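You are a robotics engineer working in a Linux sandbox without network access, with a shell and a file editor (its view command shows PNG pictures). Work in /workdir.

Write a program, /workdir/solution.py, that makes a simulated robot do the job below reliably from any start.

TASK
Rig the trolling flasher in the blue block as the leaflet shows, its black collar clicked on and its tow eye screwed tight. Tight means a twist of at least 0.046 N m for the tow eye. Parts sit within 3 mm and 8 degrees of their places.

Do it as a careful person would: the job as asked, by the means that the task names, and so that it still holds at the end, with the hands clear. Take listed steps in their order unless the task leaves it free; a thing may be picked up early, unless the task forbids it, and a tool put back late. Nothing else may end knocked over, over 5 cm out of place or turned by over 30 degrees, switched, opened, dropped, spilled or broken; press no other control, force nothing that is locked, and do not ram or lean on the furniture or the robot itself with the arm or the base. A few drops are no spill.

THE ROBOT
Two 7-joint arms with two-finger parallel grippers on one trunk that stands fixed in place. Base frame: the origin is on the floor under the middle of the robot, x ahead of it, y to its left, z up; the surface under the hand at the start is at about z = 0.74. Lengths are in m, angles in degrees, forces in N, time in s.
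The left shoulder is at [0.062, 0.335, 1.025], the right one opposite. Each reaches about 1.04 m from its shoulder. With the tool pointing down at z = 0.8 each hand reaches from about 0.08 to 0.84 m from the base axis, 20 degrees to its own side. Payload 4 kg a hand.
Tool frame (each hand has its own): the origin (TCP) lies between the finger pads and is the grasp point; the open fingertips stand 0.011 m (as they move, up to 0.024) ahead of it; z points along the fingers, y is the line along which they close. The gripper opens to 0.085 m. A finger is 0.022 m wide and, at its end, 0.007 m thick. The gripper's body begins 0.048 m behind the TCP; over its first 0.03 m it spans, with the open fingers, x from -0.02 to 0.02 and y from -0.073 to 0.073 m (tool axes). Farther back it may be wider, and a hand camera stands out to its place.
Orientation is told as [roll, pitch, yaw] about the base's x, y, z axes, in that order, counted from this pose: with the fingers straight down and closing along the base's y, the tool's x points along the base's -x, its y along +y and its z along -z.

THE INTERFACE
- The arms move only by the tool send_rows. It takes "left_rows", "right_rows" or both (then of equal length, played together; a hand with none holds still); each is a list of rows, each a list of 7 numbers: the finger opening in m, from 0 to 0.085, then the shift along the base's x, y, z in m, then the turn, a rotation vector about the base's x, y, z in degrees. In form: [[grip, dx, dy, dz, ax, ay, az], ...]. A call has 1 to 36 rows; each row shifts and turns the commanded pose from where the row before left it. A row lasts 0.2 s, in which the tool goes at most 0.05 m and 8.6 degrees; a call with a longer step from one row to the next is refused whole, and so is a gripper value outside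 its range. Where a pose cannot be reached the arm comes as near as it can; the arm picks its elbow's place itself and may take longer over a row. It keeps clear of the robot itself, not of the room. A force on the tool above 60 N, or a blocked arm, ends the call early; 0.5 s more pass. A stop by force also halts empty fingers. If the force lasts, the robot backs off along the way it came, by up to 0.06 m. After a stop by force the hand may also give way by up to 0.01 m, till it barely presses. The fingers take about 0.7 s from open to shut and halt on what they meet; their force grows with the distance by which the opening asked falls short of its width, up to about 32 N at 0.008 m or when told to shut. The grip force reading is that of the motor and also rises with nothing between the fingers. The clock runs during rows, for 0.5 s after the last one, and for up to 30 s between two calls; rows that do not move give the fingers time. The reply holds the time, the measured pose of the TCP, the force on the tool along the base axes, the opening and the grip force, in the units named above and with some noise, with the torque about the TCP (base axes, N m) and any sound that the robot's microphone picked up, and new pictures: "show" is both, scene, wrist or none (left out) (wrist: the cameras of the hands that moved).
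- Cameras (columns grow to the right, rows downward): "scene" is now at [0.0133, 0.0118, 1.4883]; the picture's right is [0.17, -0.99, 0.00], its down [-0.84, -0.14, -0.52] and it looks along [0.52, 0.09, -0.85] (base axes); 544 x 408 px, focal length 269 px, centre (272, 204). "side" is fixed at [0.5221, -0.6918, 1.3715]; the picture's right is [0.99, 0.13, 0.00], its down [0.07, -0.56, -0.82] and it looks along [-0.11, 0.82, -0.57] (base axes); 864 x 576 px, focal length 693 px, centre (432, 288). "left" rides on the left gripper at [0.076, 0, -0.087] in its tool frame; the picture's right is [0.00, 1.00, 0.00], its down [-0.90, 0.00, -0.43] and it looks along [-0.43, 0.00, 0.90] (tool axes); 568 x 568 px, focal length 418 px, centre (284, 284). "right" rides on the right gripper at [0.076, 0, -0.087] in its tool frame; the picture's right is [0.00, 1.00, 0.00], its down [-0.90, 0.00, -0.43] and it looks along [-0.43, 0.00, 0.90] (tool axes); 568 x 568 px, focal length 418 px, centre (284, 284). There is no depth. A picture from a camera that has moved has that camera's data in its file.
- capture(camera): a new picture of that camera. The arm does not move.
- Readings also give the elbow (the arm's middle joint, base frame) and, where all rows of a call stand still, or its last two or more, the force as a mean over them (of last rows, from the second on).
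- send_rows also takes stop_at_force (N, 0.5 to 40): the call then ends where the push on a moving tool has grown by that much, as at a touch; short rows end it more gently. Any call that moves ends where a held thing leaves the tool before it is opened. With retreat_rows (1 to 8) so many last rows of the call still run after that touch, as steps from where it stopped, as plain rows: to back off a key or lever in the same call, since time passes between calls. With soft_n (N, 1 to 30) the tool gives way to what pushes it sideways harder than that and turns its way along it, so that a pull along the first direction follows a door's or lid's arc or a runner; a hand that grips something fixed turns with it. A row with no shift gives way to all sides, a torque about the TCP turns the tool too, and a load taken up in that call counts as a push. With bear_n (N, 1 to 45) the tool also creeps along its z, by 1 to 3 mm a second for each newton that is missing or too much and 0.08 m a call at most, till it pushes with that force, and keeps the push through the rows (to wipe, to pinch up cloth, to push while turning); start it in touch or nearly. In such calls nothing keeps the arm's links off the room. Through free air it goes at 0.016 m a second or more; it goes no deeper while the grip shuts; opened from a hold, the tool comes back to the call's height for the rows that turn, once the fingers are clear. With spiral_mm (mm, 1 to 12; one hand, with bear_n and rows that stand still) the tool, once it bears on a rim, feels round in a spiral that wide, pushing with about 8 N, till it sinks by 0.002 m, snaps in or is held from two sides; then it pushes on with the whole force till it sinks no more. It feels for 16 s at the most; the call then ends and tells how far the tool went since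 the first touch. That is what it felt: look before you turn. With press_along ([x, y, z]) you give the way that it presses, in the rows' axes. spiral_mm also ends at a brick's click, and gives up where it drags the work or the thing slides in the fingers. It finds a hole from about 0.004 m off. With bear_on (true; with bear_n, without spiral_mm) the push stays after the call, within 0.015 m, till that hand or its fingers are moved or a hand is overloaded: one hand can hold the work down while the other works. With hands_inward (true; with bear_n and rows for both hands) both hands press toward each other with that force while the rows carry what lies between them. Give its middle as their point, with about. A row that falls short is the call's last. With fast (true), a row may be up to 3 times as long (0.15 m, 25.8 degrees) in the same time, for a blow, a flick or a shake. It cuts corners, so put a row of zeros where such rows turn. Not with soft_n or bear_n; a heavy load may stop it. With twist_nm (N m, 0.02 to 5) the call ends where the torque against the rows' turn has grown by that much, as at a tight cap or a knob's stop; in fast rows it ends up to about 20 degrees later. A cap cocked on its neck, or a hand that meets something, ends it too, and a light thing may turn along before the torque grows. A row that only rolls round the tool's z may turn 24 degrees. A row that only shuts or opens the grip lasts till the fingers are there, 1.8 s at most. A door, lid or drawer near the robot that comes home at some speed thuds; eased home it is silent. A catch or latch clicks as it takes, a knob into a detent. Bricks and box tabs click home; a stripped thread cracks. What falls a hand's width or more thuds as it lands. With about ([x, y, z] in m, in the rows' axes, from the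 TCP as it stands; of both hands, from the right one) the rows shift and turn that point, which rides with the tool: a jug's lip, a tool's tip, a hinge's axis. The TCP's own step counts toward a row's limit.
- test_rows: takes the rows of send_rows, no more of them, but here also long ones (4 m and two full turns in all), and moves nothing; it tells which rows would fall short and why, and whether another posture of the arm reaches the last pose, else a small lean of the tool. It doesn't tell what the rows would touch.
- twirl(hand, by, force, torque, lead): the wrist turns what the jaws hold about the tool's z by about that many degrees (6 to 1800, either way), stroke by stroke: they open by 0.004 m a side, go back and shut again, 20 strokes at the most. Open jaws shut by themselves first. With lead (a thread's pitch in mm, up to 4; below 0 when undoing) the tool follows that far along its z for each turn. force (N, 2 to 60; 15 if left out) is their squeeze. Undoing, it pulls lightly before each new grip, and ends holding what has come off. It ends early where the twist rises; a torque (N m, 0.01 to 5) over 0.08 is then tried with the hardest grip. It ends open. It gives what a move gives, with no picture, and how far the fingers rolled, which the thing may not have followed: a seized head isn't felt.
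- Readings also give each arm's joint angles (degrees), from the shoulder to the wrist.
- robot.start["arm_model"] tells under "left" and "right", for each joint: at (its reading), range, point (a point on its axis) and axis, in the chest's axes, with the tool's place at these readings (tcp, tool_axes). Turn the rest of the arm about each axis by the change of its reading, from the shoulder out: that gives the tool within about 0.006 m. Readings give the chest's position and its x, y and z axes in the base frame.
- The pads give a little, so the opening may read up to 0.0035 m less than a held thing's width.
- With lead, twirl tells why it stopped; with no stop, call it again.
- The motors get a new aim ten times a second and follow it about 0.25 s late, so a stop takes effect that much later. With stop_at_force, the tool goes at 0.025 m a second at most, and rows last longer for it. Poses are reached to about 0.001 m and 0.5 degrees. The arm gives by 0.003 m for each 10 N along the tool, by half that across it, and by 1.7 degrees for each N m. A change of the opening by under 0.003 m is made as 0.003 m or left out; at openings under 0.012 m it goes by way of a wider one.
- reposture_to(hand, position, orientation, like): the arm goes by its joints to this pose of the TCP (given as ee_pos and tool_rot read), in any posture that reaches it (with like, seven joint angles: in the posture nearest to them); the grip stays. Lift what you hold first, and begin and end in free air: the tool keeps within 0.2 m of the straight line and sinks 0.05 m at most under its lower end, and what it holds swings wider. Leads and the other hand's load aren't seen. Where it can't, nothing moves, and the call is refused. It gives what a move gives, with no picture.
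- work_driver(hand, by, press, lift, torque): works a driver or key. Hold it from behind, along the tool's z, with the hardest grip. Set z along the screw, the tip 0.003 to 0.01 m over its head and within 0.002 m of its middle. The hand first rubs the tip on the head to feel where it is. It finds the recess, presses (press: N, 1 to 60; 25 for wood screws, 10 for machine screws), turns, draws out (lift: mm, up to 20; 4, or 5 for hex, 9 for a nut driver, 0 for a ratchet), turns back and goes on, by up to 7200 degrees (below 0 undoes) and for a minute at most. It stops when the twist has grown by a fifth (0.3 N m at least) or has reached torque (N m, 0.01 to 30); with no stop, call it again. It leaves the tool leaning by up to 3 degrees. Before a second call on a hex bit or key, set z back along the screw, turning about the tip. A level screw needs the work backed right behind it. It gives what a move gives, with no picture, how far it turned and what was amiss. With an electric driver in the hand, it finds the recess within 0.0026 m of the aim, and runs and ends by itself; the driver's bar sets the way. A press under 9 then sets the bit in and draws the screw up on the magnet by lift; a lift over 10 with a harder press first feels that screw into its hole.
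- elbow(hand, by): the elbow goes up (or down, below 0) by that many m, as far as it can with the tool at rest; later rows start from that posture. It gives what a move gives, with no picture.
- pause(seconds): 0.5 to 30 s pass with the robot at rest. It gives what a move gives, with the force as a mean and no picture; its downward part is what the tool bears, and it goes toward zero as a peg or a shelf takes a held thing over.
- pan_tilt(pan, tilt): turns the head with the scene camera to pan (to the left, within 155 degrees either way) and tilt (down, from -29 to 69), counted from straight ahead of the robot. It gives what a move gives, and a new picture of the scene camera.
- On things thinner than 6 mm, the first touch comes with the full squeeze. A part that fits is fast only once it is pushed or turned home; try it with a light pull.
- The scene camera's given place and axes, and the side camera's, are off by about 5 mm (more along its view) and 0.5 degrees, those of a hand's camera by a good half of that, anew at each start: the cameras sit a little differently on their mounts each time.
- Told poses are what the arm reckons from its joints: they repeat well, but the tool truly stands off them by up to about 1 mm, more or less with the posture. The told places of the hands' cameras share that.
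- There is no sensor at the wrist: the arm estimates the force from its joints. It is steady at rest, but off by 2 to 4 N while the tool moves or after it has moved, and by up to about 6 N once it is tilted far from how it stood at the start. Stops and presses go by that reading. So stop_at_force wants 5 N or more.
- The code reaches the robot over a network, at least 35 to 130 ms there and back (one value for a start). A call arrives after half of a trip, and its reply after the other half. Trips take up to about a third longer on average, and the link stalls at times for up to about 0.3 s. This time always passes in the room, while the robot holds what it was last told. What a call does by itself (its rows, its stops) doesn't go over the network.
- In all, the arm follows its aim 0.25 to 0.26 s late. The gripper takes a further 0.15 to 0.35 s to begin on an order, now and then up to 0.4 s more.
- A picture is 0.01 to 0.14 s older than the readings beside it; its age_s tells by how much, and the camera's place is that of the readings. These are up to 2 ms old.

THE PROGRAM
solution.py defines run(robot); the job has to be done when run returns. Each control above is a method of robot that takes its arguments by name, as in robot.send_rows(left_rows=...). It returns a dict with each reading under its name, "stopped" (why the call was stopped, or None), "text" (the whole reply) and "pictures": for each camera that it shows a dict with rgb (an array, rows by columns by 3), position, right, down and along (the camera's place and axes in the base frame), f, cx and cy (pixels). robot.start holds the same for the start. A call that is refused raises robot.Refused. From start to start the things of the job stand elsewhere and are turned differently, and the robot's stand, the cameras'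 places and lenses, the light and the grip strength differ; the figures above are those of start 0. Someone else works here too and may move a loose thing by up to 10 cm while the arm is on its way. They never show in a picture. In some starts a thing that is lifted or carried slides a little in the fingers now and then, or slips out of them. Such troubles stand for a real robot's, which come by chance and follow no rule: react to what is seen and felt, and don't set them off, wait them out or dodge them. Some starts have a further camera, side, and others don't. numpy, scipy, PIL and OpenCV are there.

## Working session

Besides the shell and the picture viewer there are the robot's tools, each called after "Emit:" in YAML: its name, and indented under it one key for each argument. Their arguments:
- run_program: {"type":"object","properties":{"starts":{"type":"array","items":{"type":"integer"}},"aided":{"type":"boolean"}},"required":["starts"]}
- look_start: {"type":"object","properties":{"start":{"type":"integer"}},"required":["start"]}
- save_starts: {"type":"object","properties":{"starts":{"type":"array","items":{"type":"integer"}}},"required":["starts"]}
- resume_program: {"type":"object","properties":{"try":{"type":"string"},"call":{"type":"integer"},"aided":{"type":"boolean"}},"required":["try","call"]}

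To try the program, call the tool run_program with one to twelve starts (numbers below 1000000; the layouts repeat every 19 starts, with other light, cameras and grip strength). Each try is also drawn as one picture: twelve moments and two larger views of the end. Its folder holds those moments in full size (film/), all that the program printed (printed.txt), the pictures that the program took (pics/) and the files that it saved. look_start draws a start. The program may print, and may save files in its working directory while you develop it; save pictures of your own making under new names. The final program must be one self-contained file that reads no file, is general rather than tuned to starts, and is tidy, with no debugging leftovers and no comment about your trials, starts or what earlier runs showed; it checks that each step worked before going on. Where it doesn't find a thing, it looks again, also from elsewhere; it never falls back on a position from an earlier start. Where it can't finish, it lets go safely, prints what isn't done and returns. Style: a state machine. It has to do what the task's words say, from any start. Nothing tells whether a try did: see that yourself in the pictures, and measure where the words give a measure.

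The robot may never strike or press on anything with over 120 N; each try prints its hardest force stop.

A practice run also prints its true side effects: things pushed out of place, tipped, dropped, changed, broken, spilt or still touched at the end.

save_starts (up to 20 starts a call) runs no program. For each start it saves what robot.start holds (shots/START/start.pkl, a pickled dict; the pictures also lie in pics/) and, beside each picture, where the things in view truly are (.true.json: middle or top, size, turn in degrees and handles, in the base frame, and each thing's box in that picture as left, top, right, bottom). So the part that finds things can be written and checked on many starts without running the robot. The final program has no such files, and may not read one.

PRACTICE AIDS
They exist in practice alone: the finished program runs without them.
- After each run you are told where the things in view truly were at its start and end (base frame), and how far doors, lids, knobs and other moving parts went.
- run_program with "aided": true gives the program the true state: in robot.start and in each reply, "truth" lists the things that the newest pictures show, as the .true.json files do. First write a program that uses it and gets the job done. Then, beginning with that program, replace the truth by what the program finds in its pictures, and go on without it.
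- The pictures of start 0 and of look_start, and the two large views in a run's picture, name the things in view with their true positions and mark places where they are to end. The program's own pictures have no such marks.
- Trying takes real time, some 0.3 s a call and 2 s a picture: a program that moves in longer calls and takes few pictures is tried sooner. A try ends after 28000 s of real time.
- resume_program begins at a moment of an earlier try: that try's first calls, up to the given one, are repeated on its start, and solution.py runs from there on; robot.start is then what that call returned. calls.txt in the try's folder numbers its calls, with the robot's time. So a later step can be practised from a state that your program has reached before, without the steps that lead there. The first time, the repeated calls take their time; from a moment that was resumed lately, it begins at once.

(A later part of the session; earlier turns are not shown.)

```bash
cd /workdir; cat src/c_shapes.py src/d_world.py
```

```text
# ---------------------------------------------------------------- shapes (sizes in mm)

def circle(count):
    angles = (np.arange(count) + 0.5) * 2 * np.pi / count
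    return np.c_[np.cos(angles), np.sin(angles), np.zeros(count)]


def ring_edge(radius, z):
    out = circle(int(np.clip(radius / MM * 3, 16, 48)))
    return out * radius + UP * z, np.cross(UP, out), out


class Round:
    """A turned, convex piece: (radius, height) from its foot up, round a bore with chamfered mouths."""

    def __init__(self, outline, bore=0.0, mouths=(0.7, 0.7), place=None):
        self.r, self.z = np.array(outline, float).T * MM
        self.bore, self.mouths, self.place = bore * MM, np.array(mouths) * MM, place or Pose()
        r, z = np.r_[0, self.r, 0], np.r_[self.z[0], self.z, self.z[-1]]
        self.normals = unit(np.c_[np.diff(z), -np.diff(r)])
        self.anchors = np.c_[r[:-1], z[:-1]]
        self.corners = np.concatenate([circle(20) * r + UP * z for r, z in zip(self.r, self.z)])

    def edges(self, eye):
        pieces = []
        for k, (r, z) in enumerate(zip(self.r, self.z)):
            points, tangents, out = ring_edge(r, z)
            below, above = (n[0] * (out @ eye - r) + n[1] * (eye[2] - z) > 0 for n in self.normals[k:k + 2])
            keep = below | above if self.normals[k] @ self.normals[k + 1] < 0.5 else below != above
            pieces.append((points[keep], tangents[keep]))
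        for k, (nr, nz) in enumerate(self.normals[1:-1]):
            cosine = (self.r[k] - nz * (eye[2] - self.z[k]) / max(nr, 1e-6)) / max(np.hypot(*eye[:2]), 1e-6)
            for angle in np.arctan2(eye[1], eye[0]) + np.array([1, -1]) * np.arccos(cosine) if abs(cosine) < 1 else ():
                out = np.array([np.cos(angle), np.sin(angle), 0])
                a, b = (out * self.r[j] + UP * self.z[j] for j in (k, k + 1))
                pieces.append(segment(a, b, int(np.clip(norm(b - a) / (1.5 * MM), 1, 40))))
        if self.bore:
            pieces += [ring_edge(self.bore, z)[:2] for z in (self.z[0] + self.mouths[0], self.z[-1] - self.mouths[1])]
        return stack(pieces)

    def holds(self, points):
        r, z = np.hypot(points[..., 0], points[..., 1]), points[..., 2]
        mouth = np.maximum(0, np.maximum(self.z[0] + self.mouths[0] - z, z - self.z[-1] + self.mouths[1]))
        inner = self.bore + mouth + 0.1 * MM if self.bore else -1
        return (z > self.z[0]) & (z < self.z[-1]) & (r > inner) & (r < np.interp(z, self.z, self.r) - 0.15 * MM)

    def draw(self, mask, pixels):
        patch = fill(np.zeros_like(mask), cv2.convexHull(pixels(self.corners)))
        if self.bore > 3 * MM:
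            ends = [fill(np.zeros_like(mask), pixels(circle(20) * self.bore + UP * z)) for z in self.z[[0, -1]]]
            patch &= ~(ends[0] & ends[1])
        mask |= patch

    def cloud(self):
        points = []
        for z in np.linspace(self.z[0], self.z[-1], int((self.z[-1] - self.z[0]) / (5 * MM)) + 2):
            outer = np.interp(z, self.z, self.r)
            for r in np.arange(outer, 0, -8 * MM):
                points.append(circle(int(r / MM * 1.3) + 3) * r + UP * z)
        return np.concatenate(points)


class Rod(Round):
    """A stretch of the shaft; only its two sides count as edges."""

    def __init__(self, low, high):
        super().__init__([(1.95, low), (1.95, high)])

    def edges(self, eye):
        side, count = unit(np.cross(UP, eye)) * self.r[0], int(np.clip((self.z[1] - self.z[0]) / (2 * MM), 8, 50))
        return stack([segment(way + UP * self.z[0], way + UP * self.z[1], count) for way in (side, -side)])


class Box:
    def __init__(self, low, high, place=None):
        self.low, self.high, self.place = np.array(low) * MM, np.array(high) * MM, place or Pose()
        self.corners = np.array([np.where([i & 1, i & 2, i & 4], self.high, self.low) for i in range(8)])

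    def edges(self, eye):
        pairs = [(self.corners[i], self.corners[i | bit]) for bit in (1, 2, 4) for i in range(8) if not i & bit]
        return stack([segment(a, b, int(np.clip(norm(b - a) / (2.5 * MM), 2, 16))) for a, b in pairs])

    def holds(self, points):
        return np.all((points > self.low + 0.1 * MM) & (points < self.high - 0.1 * MM), axis=-1)

    def draw(self, mask, pixels):
        fill(mask, cv2.convexHull(pixels(self.corners)))

    def cloud(self):
        axes = [np.linspace(a, b, int((b - a) / (6 * MM)) + 2) for a, b in zip(self.low, self.high)]
        grid = np.stack(np.meshgrid(*axes), -1).reshape(-1, 3)
        return grid[~self.holds(grid)]


class Sheet:
    """A thin flat piece, given by its rim and a round hole."""

    def __init__(self, rim, place=None, bore=0.0):
        self.corners, self.place, self.bore = np.c_[rim, np.zeros(len(rim))] * MM, place or Pose(), bore * MM

    def edges(self, eye):
        pairs = zip(self.corners, np.roll(self.corners, -1, 0))
        rim = [segment(a, b, max(1, round(norm(b - a) / (3 * MM)))) for a, b in pairs]
        return stack(rim + [ring_edge(self.bore, 0)[:2]] * (self.bore > 0))

    def holds(self, points):
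        return np.zeros(points.shape[:-1], bool)

    def draw(self, mask, pixels):
        fill(mask, pixels(self.corners))

    def cloud(self):
        low, high = self.corners.min(0), self.corners.max(0)
        step = max(5 * MM, norm(high - low) / 30)
        grid = np.mgrid[low[0]:high[0]:step, low[1]:high[1]:step, 0:1].reshape(3, -1).T
        rim = (self.corners[:, :2] / MM).astype(np.float32)
        inside = np.array([cv2.pointPolygonTest(rim, tuple(point[:2] / MM), True) > 1 for point in grid])
        return np.concatenate([self.edges(None)[0][::2], grid[inside & (norm(grid) > self.bore)]])


def fill(mask, polygon):
    return cv2.fillPoly(mask, [np.round(np.reshape(polygon, (-1, 2)) * 16).astype(np.int32)], 1, shift=4)


class Shape:
    """A thing made of pieces; its z is its axis, counted from its foot."""

    SIGHT_STEPS = np.array([0.5, 1, 1.7, 2.6, 3.8, 5.5, 8, 11, 15, 19, 24, 30, 38, 48]) * MM

    def __init__(self, *pieces, face=None):
        self.pieces, self.face = pieces, face
        self.corners = np.concatenate([piece.place(piece.corners) for piece in pieces])
        self.cloud = np.concatenate([piece.place(piece.cloud()) for piece in pieces])
        self.height = self.corners[:, 2].max()
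        self.middle = UP * self.height / 2
        self.radius = norm(self.corners - self.middle).max()

    def showing(self, R):
        """What shows of it: of a mirror-bright part that stands, its top face alone."""
        return self.face if self.face and lean(R[:, 2]) < 20 else self

    def edges(self, eye):
        """Edge points that can be seen from eye, and their directions."""
        found = []
        for piece in self.pieces:
            points, tangents = piece.edges(piece.place.local(eye))
            found.append((piece.place(points), tangents @ piece.place.R.T))
        points, tangents = stack(found)
        sight = unit(eye - points)
        line = points[:, None] + self.SIGHT_STEPS[:, None] * sight[:, None]
        hidden = np.any([piece.holds(piece.place.local(line)).any(1) for piece in self.pieces], axis=0)
        keep = ~hidden & (abs((sight * tangents).sum(1)) < 0.995)
        return points[keep], tangents[keep]

    def draw(self, view, pose, mask=None, corner=(0, 0)):
        mask = np.zeros(view.size[::-1], np.uint8) if mask is None else mask
        for piece in self.pieces:
            frame = pose @ piece.place
            piece.draw(mask, lambda points: (view.project(frame(points)) - corner).astype(np.float32))
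        return mask

    def raised(self, height):
        """Its pieces, moved up along its axis."""
        pieces = [copy.copy(piece) for piece in self.pieces]
        for piece in pieces:
            piece.place = piece.place.shifted(UP * height)
        return pieces

    def resting(self, R, xy, floor):
        """The pose with these axes whose middle is over xy and that touches the floor."""
        return Pose(at_height(xy - R @ self.middle, floor - (self.corners @ R[2]).min()), R)


def star_rim():
    arc = np.radians(np.linspace(-40.9, 40.9, 15))
    side = np.c_[90 - 60.1 * np.cos(arc), 60.1 * np.sin(arc)]
    return np.concatenate([side @ spin(angle)[:2, :2].T for angle in (0, 90, 180, 270)])


def leaf_rim():
    z = np.linspace(0, 80, 17)
    half = np.sqrt(59.4 ** 2 - (z - 40) ** 2) - 43.9
    return np.r_[np.c_[half, z], np.c_[-half, z][-2:0:-1]]


ON_EDGE = turn([np.pi / 2, 0, 0])
BORE = 2.35
BEAD = Shape(Round([(4.4, 0), (5.9, 1.5), (6.5, 3.8), (6.5, 6.2), (5.9, 8.5), (4.4, 10)], BORE))
KEEL = Shape(Round([(7, 0), (9, 2.2), (9, 13.8), (7, 16)], BORE))
BUSH = Shape(Round([(12.5, 0), (13, 0.5), (13, 7.2), (12.2, 8)], BORE, (0.7, 0)),
             Round([(7.2, 8), (7.2, 17), (6.3, 18)], BORE, (0, 0.7)))
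COLLAR = Shape(Round([(12.4, 0), (13, 0.6), (13, 6.9), (12.4, 7.5)], 7.5, (0.5, 0.5)))
CARRIER = Shape(Round([(7.5, 0), (7.5, 33.3), (6.8, 34)], BORE),
                *[Box((7, -3.35, 0), (35.5, 3.35, 21), Pose(R=spin(angle))) for angle in (0, 90, 180, 270)])
TUBE = Shape(Round([(5, 0), (5.5, 0.5), (5.5, 50.3), (5, 50.8)], BORE))
HOOD = Shape(Round([(31, 0), (31, 8.3), (30.3, 9)], BORE, (0.7, 0)), Round([(7.8, 9), (7.8, 18.3), (7.1, 19)], BORE, (0, 0.7)))
CONE = Shape(Round([(9.5, 0), (10, 0.5), (10, 6), (5.5, 15)], BORE), face=Shape(Round([(5.5, 13), (5.5, 15)], BORE)))
EYE = Shape(Round([(6, 0), (6.4, 2.5), (6.4, 9.5), (3.5, 11.8)]),
            Round([(5.7, -1), (6.4, -0.4), (6.4, 0.4), (5.7, 1)], 4.4, (0, 0), Pose([0, 0, 17 * MM], ON_EDGE)))
STAR = Shape(Sheet(star_rim(), Pose(UP * 0.8 * MM), bore=22))
LEAF = Shape(Sheet(leaf_rim(), Pose(R=ON_EDGE)))
SHAFT = Shape(Box((-5.7, -2, 0), (5.7, 2, 22)), Round([(5, 22), (5, 25)]), Rod(25, 223))
BLOCK = Shape(Box((-50, -35, 0), (50, 35, 22)))
EASEL = Pose(R=turn([0, np.radians(-68), 0]))
LEAFLET = Shape(Sheet([(0, -210), (60, -210), (60, 210), (0, 210)], EASEL))
BOARD = Shape(Box((-150, -380, -18), (150, 380, 0)))

# What belongs to a thing and stays when it is taken, in that thing's frame.
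STANDS = {
    LEAFLET: Shape(*[Sheet([(-3, y), (305, y), (305, y + 115), (-3, y + 115)], EASEL) for y in range(-230, 230, 115)]),
    BLOCK: Shape(*[Box((near, -24, 0), (near + 12, 24, 8), Pose(R=spin(90 * k))) for k, near in enumerate((50, 35, 50, 35))]),
    SHAFT: Shape(*[Box((top, -half, z - 6), (14, half, z + 6)) for top, half in ((2, 15), (-7, 5)) for z in (94, 164)]),
    STAR: Shape(Round([(14, -20), (14, 0)]), Round([(7, 0), (7, 8)])),
    LEAF: Shape(Box((-16, -22.5, -6), (16, 22.5, 0)), Box((-14, -4, 0), (14, 4, 16)))}


def hand_boxes(opening):
    """The hand as boxes in the tool frame: pads, fingers, links, body, camera and wrist."""
    face, tip = opening / 2 / MM, fingertip(opening) / MM
    sided = [((-11, face, tip - 37.5), (11, face + 6.5, tip)),
             ((-8, face + 6, tip - 22), (8, face + 13, tip - 2)),
             ((-14, face + 1, tip - 50), (14, face + 20, tip - 22)),
             ((-20, min(face, 8), -62), (20, face / 2 + 46, tip - 47))]
    boxes = sided + [((a[0], -b[1], a[2]), (b[0], -a[1], b[2])) for a, b in sided]
    boxes += [((-20, -73, -105), (20, 73, -52)), ((-38, -42, -150), (38, 42, -100)), ((-56, -20, -123), (-34, 20, -84)),
              ((60, -18, -118), (99, 18, -83)), ((30, -48, -172), (84, 48, -135)), ((-46, -46, -260), (46, 46, -150)),
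              ((-75, -75, -385), (75, 75, -260))]
    return np.array(boxes) * MM


def finger_mask(view):
    """The pixels of a hand's picture that its own fingers cover."""
    mask = np.zeros(view.size[::-1], np.uint8)
    for low, high in hand_boxes(view.opening)[:9]:
        fill(mask, cv2.convexHull(view.project(view.tool(Box(low / MM, high / MM).corners)).astype(np.float32)))
    return cv2.dilate(mask, np.ones((5, 5), np.uint8))


# ---------------------------------------------------------------- fitting shapes to pictures

def seen_edges(shape, pose, view):
    points, tangents = shape.edges(pose.local(view.camera.p))
    uv, normals = view.outline(pose(points), tangents @ pose.R.T)
    keep = view.contains(uv, 6)
    if view.bench:
        keep &= (pose(points)[:, 2] > BOARD_Z - 3 * MM) | (view.bench.inset(view.hit(uv, BOARD_Z)) < -0.5 * MM)
    pixel = np.round(uv[keep]).astype(int)
    keep[keep] = view.covered[pixel[:, 1], pixel[:, 0]] == 0
    return points[keep], uv[keep], normals[keep]


def fit(shape, pose, views, shift, tilt, reaches=(6, 4, 3, 2, 2), prior=None, pivot=None):
    """Fits a shape's edges to pictures; shift (m) and tilt (degrees) say how far it may be off the prior.

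    Gives the pose and the share of its edges that were found.
    """
    prior = prior or pose
    pivot = shape.middle if pivot is None else pivot
    sigma = np.r_[np.broadcast_to(shift, 3), np.radians(np.broadcast_to(tilt, 3))]
    base = Pose(prior(pivot), prior.R)
    x = np.r_[pose(pivot) - base.p, rotvec(pose.R @ prior.R.T)]
    share = 0.0

    def placed(x):
        return base.nudged(x) @ Pose(-pivot)

    for reach in reaches:
        marks = []
        for view in views:
            points, uv, normals = seen_edges(shape, placed(x), view)
            if len(points) > 3:
                offset, strength = view.nearest_edges(uv, normals, reach)
                marks.append((view, points, uv + normals * offset[:, None], normals, strength))
        if not marks:
            return pose, 0.0

        def misses(x):
            now = placed(x)
            return np.concatenate([((view.project(now(points)) - target) * normals).sum(1)
                                   for view, points, target, normals, _ in marks])

        strength = np.concatenate([mark[4] for mark in marks])
        for _ in range(2):
            weight = np.clip(strength / 0.04, 0, 1) / np.sqrt(1 + (3 * misses(x) / reach) ** 2) / 1.2
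            x = refine(lambda x: misses(x) * weight, x, sigma, 1)
        share = np.mean(np.clip(strength / 0.025, 0, 1) * np.exp(-0.5 * (misses(x) / 0.9) ** 2))
    return placed(x), share


def best_move(shape, pose, views, moves, pivot=None):
    """Tries a grid spanned by two small moves (shift and turn), and gives the pose with the most contrast at its edges."""
    pivot = shape.middle if pivot is None else pivot

    def moved(u):
        return Pose(pose(pivot), pose.R).nudged(np.asarray(u) @ moves) @ Pose(-pivot)

    seen = []
    for view in views:
        points, uv, normals = seen_edges(shape, pose, view)
        if len(points) > 5:
            flow = np.stack([view.project(moved(u)(points)) - view.project(moved(-u)(points)) for u in np.eye(2)], 1) / 2
            seen.append((view, uv, normals, flow))
    if not seen:
        return pose
    count = int(np.clip(max(norm(flow).max() for *_, flow in seen), 3, 45))
    grid = np.mgrid[-count:count + 1, -count:count + 1].reshape(2, -1).T / count
    grid = grid[norm(grid) <= 1]
    merit = 0
    for view, uv, normals, flow in seen:
        spots = uv[:, None] + grid @ flow
        g = norm(sample(view.img, spots + normals[:, None]) - sample(view.img, spots - normals[:, None]))
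        merit = merit + np.sqrt(np.minimum(g, 0.15)).mean(0)
    return moved(grid[(merit * (1 - 0.08 * norm(grid) ** 2)).argmax()])


def shifts(*ways):
    return np.c_[ways, np.zeros((len(ways), 3))]


LEVEL = np.eye(3)[:2]


# ---------------------------------------------------------------- the kit and the bench

WALLS = np.array([0.42, 0.57])  # how far behind and left of the board's middle the arms may go
THREAD_TILT = 52


class Kind:
    """A sort of part. It is gripped where it is width wide, at height hold; the pads reach dip below that.

    On the shaft it sinks over the part below and takes up rise. Let go with a lean under rock, it falls on its foot;
    knocked over, it leans by lying. Its stand holds it at height perch over the board. A fit of sure finds it.
    """

    def __init__(self, name, shape, colour, width=0, hold=0, dip=0, rise=None, sink=0, spins=range(0, 360, 15),
                 tilt=THREAD_TILT, rock=24, lying=90, perch=0, sure=0.45):
        self.name, self.shape, self.colour, self.spins, self.tilt = name, shape, colour, spins, tilt
        self.width, self.hold, self.dip, self.sink, self.perch = np.array([width, hold, dip, sink, perch]) * MM
        self.rise = shape.height - self.sink if rise is None else rise * MM
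        self.rock, self.lying, self.sure = rock, lying, sure
        self.unlike = colour if colour in ("red", "green", "orange") else "foreign"
        self.reversible = shape in (BEAD, KEEL, COLLAR, TUBE)


# In the order in which they are looked for: the plainest first.
KINDS = {kind.name: kind for kind in [
    Kind("leaflet", LEAFLET, "paper", sure=0.3),
    Kind("block", BLOCK, "blue"),
    Kind("leaf hood", HOOD, "orange", 15.6, 14.5, 4.6, sink=5.4, rock=42),
    Kind("leaf carrier", CARRIER, "orange", 15, 28, 6, rock=40),
    Kind("red bead", BEAD, "red", 13, 5, 4.3),
    Kind("green bead", BEAD, "green", 13, 5, 4.3, sure=0.57),
    Kind("disc star", STAR, "grey", 61, 0.6, 6, rise=1.2, spins=(0, 90, 180, 270), perch=21),
    Kind("shaft", SHAFT, "grey", 4, 46, 11, spins=(0, 180), tilt=58, perch=8.3),
    Kind("star bush", BUSH, "white", 26, 4.5, 3.7, rise=8.2, rock=40, lying=121),
    Kind("collar", COLLAR, "black", 26, 4.2, 3.2, rise=8.4, rock=42),
    Kind("keel weight", KEEL, "grey", 18, 8, 7),
    Kind("core tube", TUBE, "white", 11, 12, 9, rock=6),
    Kind("leaf", LEAF, "grey", 1.2, 70, 8, rise=0, spins=(0,), tilt=-8, perch=6, sure=0.32),
    Kind("tow eye", EYE, "brass", 12.8, 7, 4, tilt=0),
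    Kind("nose cone", CONE, "grey", 20, 3.6, 2.9, rock=34, lying=116)]}


class Body:
    def __init__(self, shape, pose):
        self.shape, self.pose = shape, pose

    @property
    def middle(self):
        return self.pose(self.shape.middle)

    @property
    def cloud(self):
        return self.pose(self.shape.cloud)


class Thing(Body):
    def __init__(self, kind, pose):
        super().__init__(kind.shape, pose)
        self.kind, self.slot, self.measured = kind, None, False

    @property
    def stands(self):
        return self.shape is SHAFT or lean(self.pose.axis) < 42

    @property
    def way_off(self):
        """The direction in which the fingers come to it and lift it."""
        return self.pose.axis if lean(self.pose.axis) < 42 else UP

    def ends(self):
        """Its pose, and the one with the other end up if that is all the same."""
        reverse = Pose(UP * self.shape.height, np.diag([1.0, -1.0, -1.0]))
        return [self.pose, self.pose @ reverse][:1 + self.kind.reversible]


def box_gaps(boxes, points):
    """Least distance from points to boxes; below zero inside."""
    if not len(points):
        return 1.0
    q = np.maximum(boxes[:, None, 0] - points, points - boxes[:, None, 1])
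    return (norm(np.maximum(q, 0)) + np.minimum(q.max(2), 0)).min()


def box_corners(boxes):
    choice = np.array([[i & 1, i & 2, i & 4] for i in range(8)]) > 0
    return np.where(choice, boxes[:, None, 1], boxes[:, None, 0]).reshape(-1, 3)


class Bench:
    """The board on the table with the fixtures, the loose parts and the rig."""

    def __init__(self, board):
        self.board, self.half = board, BOARD.corners.max(0)[:2]
        self.fixtures, self.loose, self.rig = [], [], []
        self.rim = board(Sheet(np.array([[-1, -1], [1, -1], [1, 1], [-1, 1]]) * self.half / MM).edges(None)[0])

    def inset(self, points):
        """How far inside the board's edge points lie."""
        return (self.half - abs(self.board.local(points)[..., :2])).min(-1)

    def floor(self, points):
        return np.where(self.inset(points) > 0, BOARD_Z, TABLE_Z)

    def rim_near(self, thing):
        """The board's edge, where it rises above a thing's foot."""
        return self.rim if self.floor(thing.middle) < BOARD_Z else self.rim[:0]

    def bodies(self, *but):
        return [body for body in self.fixtures + self.loose + self.rig if body not in but]

    def cloud(self, *but):
        return np.concatenate([body.cloud for body in self.bodies(*but)])

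    def room(self, tool, boxes, cloud):
        """The gap between a hand and the nearest point of a cloud, up to 50 mm."""
        corners = tool(box_corners(boxes))
        near = np.all((cloud > corners.min(0) - 0.05) & (cloud < corners.max(0) + 0.05), axis=1)
        return min(0.05, box_gaps(boxes, tool.local(cloud[near])))

    def headroom(self, tool, boxes):
        """The gap between a hand and the board or table."""
        corners = tool(box_corners(boxes))
        return min((corners[:, 2] - self.floor(corners)).min(), self.room(tool, boxes, self.rim))


def pinch_point(width, dip, tilt, x=None):
    """The point between the pads that the lowest corner of a tilted hand passes by dip; x may set it to one side."""
    sine, cosine = np.sin(np.radians(tilt)), np.cos(np.radians(tilt))
    if x is None:
        x = -max(0.0, PAD_HALF - dip / (abs(sine) + cosine)) * np.clip(tilt / 25, -1, 1)
    back = (dip - PAD_HALF * abs(sine) - x * sine) / cosine
    return np.array([x, 0, fingertip(width) - back])


def upright_tilt(axis):
    """The tilt of the hand that stands up an axis given in the tool frame."""
    return np.degrees(np.arctan2(axis[0], -axis[2]))


def pinching(point, R, pinch):
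    """The tool pose with axes R that has its pinch point at point."""
    return Pose(point - R @ pinch, R)


def swung(pose, point, degrees):
    """A pose turned about the vertical through a point."""
    return Pose(point, spin(degrees)) @ Pose(-point) @ pose


def blend(a, b, share):
    return Pose(a.p + share * (b.p - a.p), turn(share * rotvec(b.R @ a.R.T)) @ a.R)


def spread(poses, step=0.015):
    """Poses at small steps along a path."""
    dense = []
    for a, b in zip(poses, poses[1:]):
        count = int(max(norm(b.p - a.p), 0.15 * norm(rotvec(b.R @ a.R.T))) / step) + 1
        dense += [blend(a, b, k / count) for k in range(count)]
    return dense + [poses[-1]]
```

```bash
cd /workdir; cat src/e2_survey.py src/e_motion.py src/f_grasp.py
```

```text
# ---------------------------------------------------------------- finding things

def tints(rgb):
    """Log ratios of red to green and of green to blue, and log brightness."""
    r, g, b = np.moveaxis(np.log(np.asarray(rgb, np.float32) + 6), -1, 0)
    return np.stack([r - g, g - b, (r + g + b) / 3], -1)


def fixed_view(picture):
    return View(picture, Pose(picture["position"], np.array([picture[axis] for axis in ("right", "down", "along")]).T))


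def find_board(view):
    """Roughly where the board lies: the patch of its size that is warmest against what is round it."""
    cell = 0.005
    x, y = np.mgrid[0:1.1:cell, -0.9:0.9:cell]
    uv = view.project(np.dstack([x, y, np.full_like(x, BOARD_Z)]))
    tint = tints(sample(view.rgb, uv))
    warmth = tint[..., 0] + tint[..., 1]
    seen = view.contains(uv)
    warmth = np.clip(warmth - np.median(warmth[seen]), -0.25, 0.35) * seen
    size = tuple(np.round(BOARD.corners.max(0)[1::-1] * 2 / cell).astype(int))
    wider = (size[0] + 12, size[1] + 12)
    best = (-np.inf, None)
    for yaw in range(-20, 21, 2):
        to_grid = cv2.getRotationMatrix2D((x.shape[1] / 2, x.shape[0] / 2), yaw, 1)
        turned = cv2.warpAffine(warmth, to_grid, x.shape[::-1], flags=cv2.WARP_INVERSE_MAP)
        merit = 2 * cv2.boxFilter(turned, -1, size, normalize=False) - cv2.boxFilter(turned, -1, wider, normalize=False)
        row, column = np.unravel_index(merit.argmax(), merit.shape)
        if merit.max() > best[0]:
            column, row = to_grid @ [column, row, 1]
            best = merit.max(), Pose([x[0, 0] + row * cell, y[0, 0] + column * cell, BOARD_Z], spin(yaw))
    return best[1]


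HUES = {"wood": (0.0, 0.0, 0.035, 0.04), "brown": (0.15, 0.05, 0.07, 0.08), "table": (-0.32, -0.18, 0.04, 0.04),
        "grey": (-0.12, -0.22, 0.055, 0.07), "blue": (-0.29, -0.43, 0.045, 0.05), "orange": (0.53, 0.3, 0.11, 0.25),
        "red": (1.0, -0.08, 0.25, 0.12), "green": (-0.62, 0.6, 0.17, 0.22), "brass": (0.03, 0.55, 0.09, 0.22)}


def colour_maps(view, board):
    """How likely each pixel has each colour. Hues are means and spreads of the tints, counted from the board's."""
    tint = tints(cv2.GaussianBlur(view.rgb, (0, 0), 0.6))
    on_board = (BOARD.draw(view, board) > 0) & (view.covered == 0)
    a, b, light = np.moveaxis(tint - np.median(tint[on_board] if on_board.any() else tint[0], axis=0), -1, 0)
    odds = {name: (1 + (((a - a0) / da) ** 2 + ((b - b0) / db) ** 2) / 8) ** -5 / np.sqrt(da * db)
            for name, (a0, b0, da, db) in HUES.items()}
    total = sum(odds.values())
    maps = {name: (each / total).astype(np.float32) for name, each in odds.items()}
    blurred_rim = cv2.morphologyEx(BOARD.draw(view, board), cv2.MORPH_GRADIENT, np.ones((3, 3))) > 0
    maps["grey"][blurred_rim] *= 0.5
    maps["white"] = maps["grey"] * np.clip((light + 0.7) / 0.3, 0, 1)
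    maps["black"] = maps["grey"] * np.clip((-0.3 - light) / 0.3, 0, 1)
    maps["paper"] = (1 - maps["table"]) * (view.hit(np.dstack(np.meshgrid(*map(np.arange, view.size))), BOARD_Z)[..., 0] > board.p[0] + 0.155)
    maps["foreign"] = 1 - maps["wood"] - maps["brown"] - maps["table"]
    return maps


def some(points, count):
    return points[np.random.default_rng(0).permutation(len(points))[:count]]


def probes(shape, R):
    """Points of a shape that has these axes, and points just outside its plan; from the floor under its middle."""
    pose = shape.resting(R, np.zeros(3), 0.0)
    face = shape.showing(R)
    cloud = pose(face.cloud)
    size = int(shape.radius / MM) + 8
    plan = np.zeros((2 * size, 2 * size), np.uint8)
    for piece in face.pieces:
        piece.draw(plan, lambda points: ((pose @ piece.place)(points)[:, 1::-1] / MM + size).astype(np.float32))
    gap = cv2.distanceTransform(1 - plan, cv2.DIST_L2, 5)
    around = (np.argwhere(abs(gap - 3) < 0.5) - size) * MM
    around = some(around, 80)
    nearest = norm(around[:, None] - cloud[:, :2]).argmin(1)
    depth = cv2.distanceTransform(plan, cv2.DIST_L2, 5)
    inner = []
    for piece in face.pieces:
        points = (pose @ piece.place)(piece.cloud())
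        depths = depth[tuple(np.round(points[:, :2] / MM + size).astype(int).T)]
        inner.append(points[depths >= min(2, depths.max() / 2)])
    return some(np.concatenate(inner), 80), np.c_[around, cloud[nearest, 2]], cloud


class Search:
    """Looks for things in some pictures, over a patch of the bench that is cut into cells."""

    LAYER, LAYERS = 4 * MM, 27

    def __init__(self, bench, views, middle, half, cell):
        self.bench, self.views, self.cell = bench, [copy.copy(view) for view in views], cell
        self.maps = [colour_maps(view, bench.board) for view in views]
        for view in self.views:
            view.bench = bench
        self.corner, self.counts = middle[:2] - half, (2 * np.broadcast_to(half, 2) / cell).astype(int)
        self.spots = np.c_[self.corner + cell * np.argwhere(np.ones(self.counts)), np.zeros(self.counts.prod())]
        self.floor = np.where(bench.inset(self.spots) > 2 * MM, BOARD_Z, TABLE_Z).reshape(self.counts)

    def explain(self, *bodies):
        """Takes the pixels of known things out of the search."""
        for view, body in itertools.product(self.views, bodies):
            if view.camera.local(body.pose(body.shape.corners))[:, 2].min() > 0.01:
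                view.covered = view.covered | cv2.dilate(body.shape.draw(view, body.pose), np.ones((5, 5), np.uint8))

    def explain_room(self):
        """Takes wide grey or blue areas beside the board out of the search."""
        for view, maps in zip(self.views, self.maps):
            size = int(0.032 * view.f / (view.camera.p[2] - TABLE_Z)) | 1
            beside = (maps["grey"] + maps["blue"] > 0.5) & (BOARD.draw(view, self.bench.board) == 0)
            wide = cv2.blur(beside.astype(np.float32), (size, size)) > 0.9
            view.covered = view.covered | cv2.dilate(wide.astype(np.uint8), np.ones((size + 4, size + 4), np.uint8))

    def volume(self, colour):
        """For each cell at each height, how much the pictures agree that it has a colour."""
        sums = np.zeros((self.LAYERS, *self.counts, 2), np.float32)
        for view, maps in zip(self.views, self.maps):
            seen = np.dstack([maps[colour], np.ones_like(maps[colour])]) * (view.covered == 0)[..., None]
            lens = np.array([[view.f, 0, view.centre[0]], [0, view.f, view.centre[1]], [0, 0, 1]]) @ view.camera.R.T
            beside = seen * (1 - BOARD.draw(view, self.bench.board))[..., None]
            for k, z in enumerate(TABLE_Z + self.LAYER * np.arange(self.LAYERS)):
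                origin = at_height(self.corner, z) - view.camera.p
                sums[k] += cv2.warpPerspective(seen if z > BOARD_Z - 3 * MM else beside, lens @ np.c_[[0, self.cell, 0], [self.cell, 0, 0], origin],
                                               self.counts[::-1].tolist(), flags=cv2.WARP_INVERSE_MAP | cv2.INTER_LINEAR)
        return sums[..., 0] / (sums[..., 1] + 0.15)

    def cells(self, spots, points):
        index = np.round((spots[:, None, :2] + points[:, :2] - self.corner) / self.cell).astype(int)
        return np.clip(index[..., 0], 0, self.counts[0] - 1), np.clip(index[..., 1], 0, self.counts[1] - 1)

    def read(self, volume, spots, heights, points):
        layer = np.round((heights[:, None] + points[:, 2] - TABLE_Z) / self.LAYER).astype(int)
        return volume[(np.clip(layer, 0, self.LAYERS - 1), *self.cells(spots, points))]

    def best_place(self, kind, R, downhill, spots, inside, outside):
        """Where a part with these axes agrees best with the colours: the merit and the pose."""
        inner, around, cloud = probes(kind.shape, R)
        low = np.r_[some(cloud[cloud[:, 2] < BOARD_Z - TABLE_Z], 150), np.zeros((1, 3))]
        floor = (self.bench.floor(spots) if downhill is None else np.full(len(spots), TABLE_Z)) + kind.perch
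        rough = self.read(inside, spots, floor, inner[:12]).mean(1) - self.read(outside, spots, floor, around[::8]).mean(1)
        spots = spots[np.argsort(-rough)[:400]]
        for step in kind.shape.radius * np.array([1 / 8, 1 / 16, 1 / 32, 0, 0]):
            floor = (self.floor[self.cells(spots, low)] - low[:, 2]).max(1)
            steady = abs(floor - (self.bench.floor(spots) if downhill is None else TABLE_Z)) < 4 * MM
            floor += kind.perch
            merit = self.read(inside, spots, floor, inner).mean(1) * (1 - self.read(outside, spots, floor, around).mean(1))
            best = (merit * steady).argmax()
            found = merit[best] * steady[best], kind.shape.resting(R, spots[best], floor[best])
            spots = spots[best] + np.mgrid[-3:4, -3:4, 0:1].reshape(3, -1).T * max(step, self.cell / 2)
        return found

    def guesses(self, kind):
        """For each way that a part may lie: the merit of its best place, the pose there and the odds of that way."""
        radius, inside, outside = kind.shape.radius, self.volume(kind.colour), self.volume(kind.unlike) ** 2
        layers = int((kind.shape.height + kind.perch) / self.LAYER) + 7
        near = cv2.dilate(inside[:layers].max(0), np.ones((int(radius / self.cell) | 1,) * 2)) > 0.5
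        spots, found = self.spots[near.ravel()], []
        if kind.perch:
            spots = spots[self.bench.inset(spots) > 0.02]
        for R, odds, downhill in postures_of(kind, self.bench.board):
            places = spots
            if downhill is not None:
                places = spots[(self.bench.inset(spots + downhill * radius) < 0) & (self.bench.inset(spots - downhill * radius) > 0)]
            if len(places):
                found.append((*self.best_place(kind, R, downhill, places, inside, outside), odds))
        return sorted(found, key=lambda guess: -guess[0] * guess[2])

    def agreement(self, kind, pose):
        """How well a part's outline encloses its colour, with bare ground round it."""
        shape, sums = kind.shape.showing(pose.R), np.full((2, 2), 1e-6)
        for view, maps in zip(self.views, self.maps):
            uv = view.project(pose(shape.corners))
            gap = int(min(2.5 * MM * view.f / norm(pose.p - view.camera.p), 10)) + 2
            low, high = (np.clip(corner, 0, view.size).astype(int) for corner in (uv.min(0) - gap, uv.max(0) + gap + 1))
            if np.all(high > low):
                crop, blank = np.s_[low[1]:high[1], low[0]:high[0]], np.zeros((high - low)[::-1], np.uint8)
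                inside, free = shape.draw(view, pose, blank.copy(), low), view.covered[crop] == 0
                if pose(shape.corners)[:, 2].min() < BOARD_Z - 0.008 and self.bench.inset(pose(shape.middle)) < 0:
                    free &= BOARD.draw(view, self.bench.board, blank, low) == 0
                away = cv2.distanceTransform(1 - inside, cv2.DIST_L2, 3)
                for k, (zone, likely) in enumerate(((away == 0, maps[kind.colour][crop]),
                                                    ((away > 1) & (away <= gap), 1 - maps[kind.unlike][crop] ** 2))):
                    sums[k] += likely[zone & free].sum(), (zone & free).sum()
        return np.prod(sums[:, 0] / (sums[:, 1] + 3))

    def rate(self, kind, pose, odds):
        """Fits a guess to the pictures; gives how well it then agrees with them, and its pose."""
        tilt = [0.01, 0.01, 5] if abs(pose.axis[2]) > 0.999 or kind.perch else 6
        if kind.shape is SHAFT:
            pose = best_move(SHAFT, pose, self.views, shifts(pose.axis * 0.025, np.cross(UP, pose.axis) * 0.002))
        elif self.cell < 1.5 * MM and kind.shape.radius > 0.02:
            pose = best_move(kind.shape, pose, self.views, shifts(*LEVEL * 0.004))
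        reaches = (4, 3, 2, 2) if self.cell > 1.5 * MM else (9, 6, 4, 2, 2)
        pose, share = fit(kind.shape.showing(pose.R), pose, self.views, [0.002, 0.002, 0.001], tilt, reaches)
        return odds * np.sqrt(share * self.agreement(kind, pose)), pose

    def find(self, kind, known=()):
        """The most likely part of a kind, which may still be at a known pose; and how well it fits the pictures."""
        guesses = self.guesses(kind)
        count = 8 if self.cell > 1.5 * MM else 60
        tries = [(pose, odds) for k, (merit, pose, odds) in enumerate(guesses)
                 if merit > 0.6 * guesses[0][0] and (k < count or odds == 1 and k < 3 * count)]
        rated = [self.rate(kind, *each) for each in tries + [(pose, 0.95) for pose in known]]
        quality, pose = max(rated, key=lambda each: each[0], default=(0.0, None))
        return pose and Thing(kind, pose), quality


def postures_of(kind, board):
    """The ways a part may lie: its axes, how likely that is, and the way it leans off the board's edge if it does."""
    shape = kind.shape
    if shape is SHAFT:
        return [(spin(board.yaw + yaw) @ turn([0, np.pi / 2, 0]), 1, None) for yaw in range(0, 360, 90)]
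    yaws = {STAR: range(0, 90, 6), CARRIER: range(0, 90, 9), EYE: range(0, 180, 45), BLOCK: (0, 90), LEAF: (0, 90),
            LEAFLET: range(-30, 31, 2)}.get(shape, (0,))
    upright = [spin(board.yaw + yaw) for yaw in yaws]
    ways = [(R, 1, None) for R in upright]
    if shape not in (STAR, BLOCK, LEAF, LEAFLET):
        rolls = {EYE: {90: 0.99, 45: 0.9, 135: 0.9, 0: 0.9}, CARRIER: {45: 0.9}}.get(shape, {0: 0.9})
        for yaw, roll in itertools.product(range(0, 180 if kind.reversible else 360, 15), rolls):
            ways.append((spin(yaw) @ turn([0, np.radians(kind.lying), 0]) @ spin(roll), rolls[roll], None))
    if shape in (CARRIER, HOOD, COLLAR):
        for side, angle, R in itertools.product(range(0, 360, 90), (15, 25, 35), upright):
            downhill = heading(board.yaw + side)
            ways.append((turn(np.cross(UP, downhill) * np.radians(angle)) @ R, 0.95, downhill))
    return ways


# ---------------------------------------------------------------- moving about

PARKED = np.array([0.0, 0, 0, 52, 0, 95, 0])


def joint_line(a, b, step):
    return np.linspace(a, b, int(abs(b - a).max() / step) + 2)[1:]


class Mover:
    """Takes the hands from place to place, clear of the things on the bench and of the walls round it.

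    Long ways are made by the joints, short ones by rows.
    """

    def __init__(self, robot):
        self.robot = robot
        self.arms = [Arm(robot, "right"), Arm(robot, "left")]
        self.bench = None

    def hull(self, arm):
        """Boxes round a hand and what it holds."""
        boxes = hand_boxes(arm.opening if arm.load else max(arm.grip, arm.opening))
        if arm.load and arm.load.shape is SHAFT:
            line = arm.held(UP * np.linspace(0, SHAFT.height, 24)[:, None])
            return np.concatenate([boxes, np.stack([line - 6 * MM, line + 6 * MM], 1)])
        if arm.load:
            corners = arm.held(arm.load.shape.corners)
            return np.concatenate([boxes, [[corners.min(0), corners.max(0)]]])
        return boxes

    def roomy(self, arm, track):
        """Whether the forearm and hand keep off the walls, the robot and what stands tall, along a joint path."""
        if track is None:
            return False
        cloud = self.bench.cloud(arm.load)
        tall = cloud[cloud[:, 2] > 0.92][::3]
        posts = np.array([[0, 0], *[each.chain.shoulder[:2] for each in self.arms]])
        here = arm.chain.forward(arm.joints)[1][3:, :2].max(0)
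        walls = np.maximum(self.bench.board.p[:2] + WALLS, here + 0.02)
        for q in track[::-2]:
            tool, points, _ = arm.chain.forward(q)
            forearm, fist = np.linspace(points[3], points[5], 6), np.linspace(points[5], tool.p, 5)
            limb = np.concatenate([forearm, fist])
            if np.any(limb[:, :2] > walls) or points[3, 2] < arm.chain.shoulder[2] + 0.07:
                return False
            if norm(limb[:, :2]).min() < 0.16 or norm(fist[:, None, :2] - posts).min() < 0.15:
                return False
            if len(tall) and norm(forearm[:, None] - tall).min() < 0.075:
                return False
        return True

    def postures(self, arm, poses):
        """Postures at the first of some poses, from which the arm can go through the others."""
        path = spread(poses)
        return (q for q in arm.chain.postures(poses[0]) if self.roomy(arm, arm.chain.follow(q, path)))

    def reaches(self, arm, *poses):
        return next(self.postures(arm, poses), None) is not None

    def clear(self, arm, poses, margin):
        boxes, cloud = self.hull(arm), self.bench.cloud(arm.load)
        return all(min(self.bench.room(pose, boxes, cloud), self.bench.headroom(pose, boxes)) > margin for pose in poses)

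    def free_above(self, arm, pose):
        """The lowest pose over a given one that has free air all round, as far as the arm reaches."""
        for _ in range(30):
            higher = pose.shifted(UP * 0.01)
            if self.clear(arm, [pose], 0.028) or norm(arm.chain.wrist(higher)) > 0.715:
                break
            pose = higher
        return pose

    def passable(self, arm, stops):
        """Whether the arm can go by its joints from stop to stop."""
        if any(q is None for q in stops):
            return False
        track = np.concatenate([joint_line(a, b, 2.5) for a, b in zip(stops, stops[1:])])
        if not self.roomy(arm, track) or not all(arm.chain.within(q) for q in stops[1:]):
            return False
        tools = [arm.chain.forward(q)[0] for q in track]
        ends = np.array([arm.chain.forward(stops[0])[0].p, tools[-1].p])
        return all(self.clear(arm, [tool], min(0.025, norm(ends - tool.p).min() / 4)) for tool in tools[::-1])

    def joint_route(self, arm, goal):
        """The stops of the lowest way by the joints that touches nothing, or None."""
        start = arm.joints
        routes = [[start, goal]]
        for height in (0.9, 0.98, 1.05, 1.11, 1.17):
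            a, b = arm.chain.lifted(start, height), arm.chain.lifted(goal, height)
            routes += [[start, a, goal], [start, b, goal], [start, a, b, goal]]
        routes += [[start, a, PARKED, b, goal], [start, PARKED, goal]]
        for lift, bend in itertools.product((15, 30, 45), (0, 20, -15)):
            c, d = (q - [0, min(lift, q[1] + 15), 0, -bend, 0, 0, 0] for q in (start, goal))
            routes += [[start, c, b, goal], [start, a, d, goal], [start, c, d, goal], [start, c, PARKED, d, goal]]
        return next((stops for stops in routes if self.passable(arm, stops)), None)

    def ride(self, arm, stops, goal):
        """Goes along a route in hops that keep the tool near a straight line."""
        hops = [q for a, b in zip(stops, stops[1:]) if abs(b - a).max() > 1 for q in arm.chain.hops(a, b)]
        poses = [arm.chain.forward(q)[0] for q in hops[:-1]] + [goal]
        for pose, q in zip(poses, hops):
            if not arm.reposture(pose, q):
                half = (arm.joints + q) / 2
                if not (arm.reposture(arm.chain.forward(half)[0], half) and arm.reposture(pose, q)):
                    return False
        return True

    def glance(self, arm, *steps):
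        """A picture from the first of some nearby places that the hand can get to, else from where it is."""
        for step in steps:
            path = spread([arm.aim, arm.aim.shifted(step)])
            if norm(arm.chain.wrist(path[-1])) < 0.722 and self.roomy(arm, arm.chain.follow(arm.joints, path)):
                if self.clear(arm, path[-1:], 0.004):
                    return arm.look(path[-1], step=0.015)
        return arm.look()

    def look_down(self, arm, eye, target):
        """A picture taken from eye, or from a little farther out, toward a target; None if the arm can't get there."""
        arm.grip = OPEN
        for ahead, az in itertools.product((0, 0.04, 0.08), (0, 40, -40)):
            place = eye + [ahead, 0, 0]
            along = unit(target - place)
            right = unit(np.cross(along, heading(az)))
            if self.go(arm, Pose(place, np.c_[right, np.cross(along, right), along]) @ arm.mount.inverse()):
                return arm.look()
        return None

    def sweep(self, turn_number):
        """Pictures from above along the whole board, each half by the hand on its side; each turn from other places."""
        board, views = self.bench.board, []
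        for k, y in enumerate(np.linspace(0.41, -0.41, 7 + turn_number % 3)):
            eye = board([(0.08, -0.05)[(k + turn_number) % 2], y, 0.4])
            views.append(self.look_down(self.arms[int(y > 0.01)], eye, board([-0.03 * (turn_number % 2), 0.8 * y, 0])))
        return [view for view in views if view]

    def leave(self, arm):
        """Rises into free air."""
        risen = self.free_above(arm, arm.aim)
        if risen is not arm.aim:
            arm.move(risen, step=0.02)

    def go(self, arm, goal, then=()):
        """Brings a hand to a goal, in a posture from which it can go on through the poses of then; tells if it did."""
        for other in self.arms:
            if other is not arm:
                self.park(other)
        if norm(goal.p - arm.aim.p) < 0.2 and norm(rotvec(goal.R @ arm.aim.R.T)) < 0.6:
            if self.clear(arm, spread([arm.aim, goal])[1:], 0.005):
                if self.roomy(arm, arm.chain.follow(arm.joints, spread([arm.aim, goal, *then]))) and arm.move(goal):
                    return True
        self.leave(arm)
        entry = self.free_above(arm, goal)
        if not self.clear(arm, spread([entry, goal]), 0.002):
            return False
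        for q in self.postures(arm, [entry, goal, *then]):
            stops = self.joint_route(arm, q)
            if stops and self.ride(arm, stops, entry) and (entry is goal or arm.move(goal, step=0.02)):
                return True
        return False

    def travel(self, arm, goal, then=()):
        if not self.go(arm, goal, then):
            raise Trouble("the %s arm finds no way" % arm.name)

    def park(self, arm):
        """Folds an arm up out of the way."""
        if abs(arm.joints - PARKED)[[1, 3, 5]].max() < 8 and norm(arm.pose.p - arm.chain.forward(PARKED)[0].p) < 0.03:
            return
        self.leave(arm)
        stops = self.joint_route(arm, PARKED)
        if not (stops and self.ride(arm, stops, arm.chain.forward(PARKED)[0])):
            raise Trouble("the %s arm cannot make way" % arm.name)


# ---------------------------------------------------------------- ways to take a part

TILTS = np.arange(-38, 63, 4.0)  # at which the hand can work close over the board


def spread_for(width):
    """The opening with which the fingers go round a part."""
    return min(OPEN, width + 0.012)


def landing(kind, held, width):
    """How best to let a held part go over a level floor: its cost, the tool's pose and whether the part will stand."""
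    leans = np.array([lean(hand(0, tilt) @ held.axis) for tilt in TILTS])
    stands = leans.min() < kind.rock
    misses = leans if stands else abs(leans - kind.lying)
    corners, options = box_corners(hand_boxes(spread_for(width))), []
    for tilt, miss in zip(TILTS, misses):
        if miss < (kind.rock if stands else misses.min() + 10):
            pose = kind.shape.resting(hand(0, tilt) @ held.R, np.zeros(3), 0.0) @ held.inverse()
            drop = max(0.0, -pose(corners)[:, 2].min())
            options.append((drop / MM + 4 * (miss / kind.rock) ** 2, pose.shifted(UP * (drop + 0.3 * MM)), stands))
    return min(options, key=lambda option: option[0])


class Grasp:
    """A way to take a thing: the hand's axes and a spot in the thing's frame, and the point between the pads for it.

    With a final one the thing can go straight to its place; else it is set down first.
    """

    def __init__(self, pose, axes, spot, pinch, width, cost=0.0, final=True):
        self.pose, self.spot, self.width, self.cost, self.final = pose, spot, width, cost, final
        self.tool, self.pinch = pinching(spot, axes, pinch), pinch


def standing_grasps(part):
    """Ways to take a part that stands."""
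    kind, spot = part.kind, UP * part.kind.hold
    for angle in kind.spins:
        axes = hand(angle, kind.tilt)
        tilt = hand_angles(part.pose.R @ axes)[1] if kind.shape is SHAFT else kind.tilt
        yield Grasp(part.pose, axes, spot, pinch_point(kind.width, kind.dip, tilt), kind.width)
        for tilt, x in ((0, 0), (0, 7), (0, -7), (0, 8.5), (0, -8.5), (25, -6)) if kind.shape not in (SHAFT, LEAF, STAR) else ():
            pinch = pinch_point(kind.width, kind.dip, tilt, x * MM)
            yield Grasp(part.pose, hand(angle, tilt), spot, pinch, kind.width, 14 + abs(x) / 7, False)


def lying_grasps(part, floor):
    """Ways to take a part that has fallen over: across its axis, by its ends or, if nothing else fits, askew."""
    kind = part.kind
    for pose in part.ends():
        toward = azimuth(pose.axis)
        ways = [(az, UP * kind.hold, kind.width) for az in toward + np.arange(0, 360, 180 if lean(pose.axis) < 160 else 30)]
        if kind.reversible:
            ways.append((toward + 90, kind.shape.middle, kind.shape.height))
        for az, spot, width in ways:
            dip = min(pose(spot)[2] - floor - 0.7 * MM, 10 * MM)
            for tilt in (58, 52, 40, 28, 16, 8, 0, -8, -16, -24, -31, -38):
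                for x in (-7, -3.5, 0, 3.5, 7) + (-8.5, 8.5) * (tilt == 0):
                    pinch = pinch_point(width, dip, tilt, x * MM)
                    cover = fingertip(width) - pinch[2]
                    if cover < 2.5 * MM:
                        continue
                    grasp = Grasp(pose, pose.R.T @ hand(az, tilt), spot, pinch, width, max(0, 4 * MM - cover) / MM + abs(x) / 14)
                    held = grasp.tool.inverse()
                    on_shaft = upright_tilt(held.axis)
                    threads = kind.shape in (BEAD, KEEL, TUBE, CONE) and (50 < on_shaft < 67 or -39 < on_shaft < -30)
                    if threads and abs(held.axis[1]) < 0.1:
                        grasp.cost += 2 * (on_shaft < 0)
                    else:
                        cost, _, stands = landing(kind, held, width)
                        grasp.cost, grasp.final = grasp.cost + cost + (6 if stands else 20), False
                    yield grasp
    for az, (tilt, x) in itertools.product(range(0, 360, 15), ((0, -8.5), (0, 0), (0, 8.5), (30, -6), (52, -7))):
        across = (part.cloud - part.middle) @ heading(az + 90)
        spot = part.middle + heading(az + 90) * (across.max() + across.min()) / 2
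        pinch = pinch_point(np.ptp(across), spot[2] - floor - 0.7 * MM, tilt, x * MM)
        yield Grasp(part.pose, part.pose.R.T @ hand(az, tilt), part.pose.local(spot), pinch, np.ptp(across), 45, False)
```

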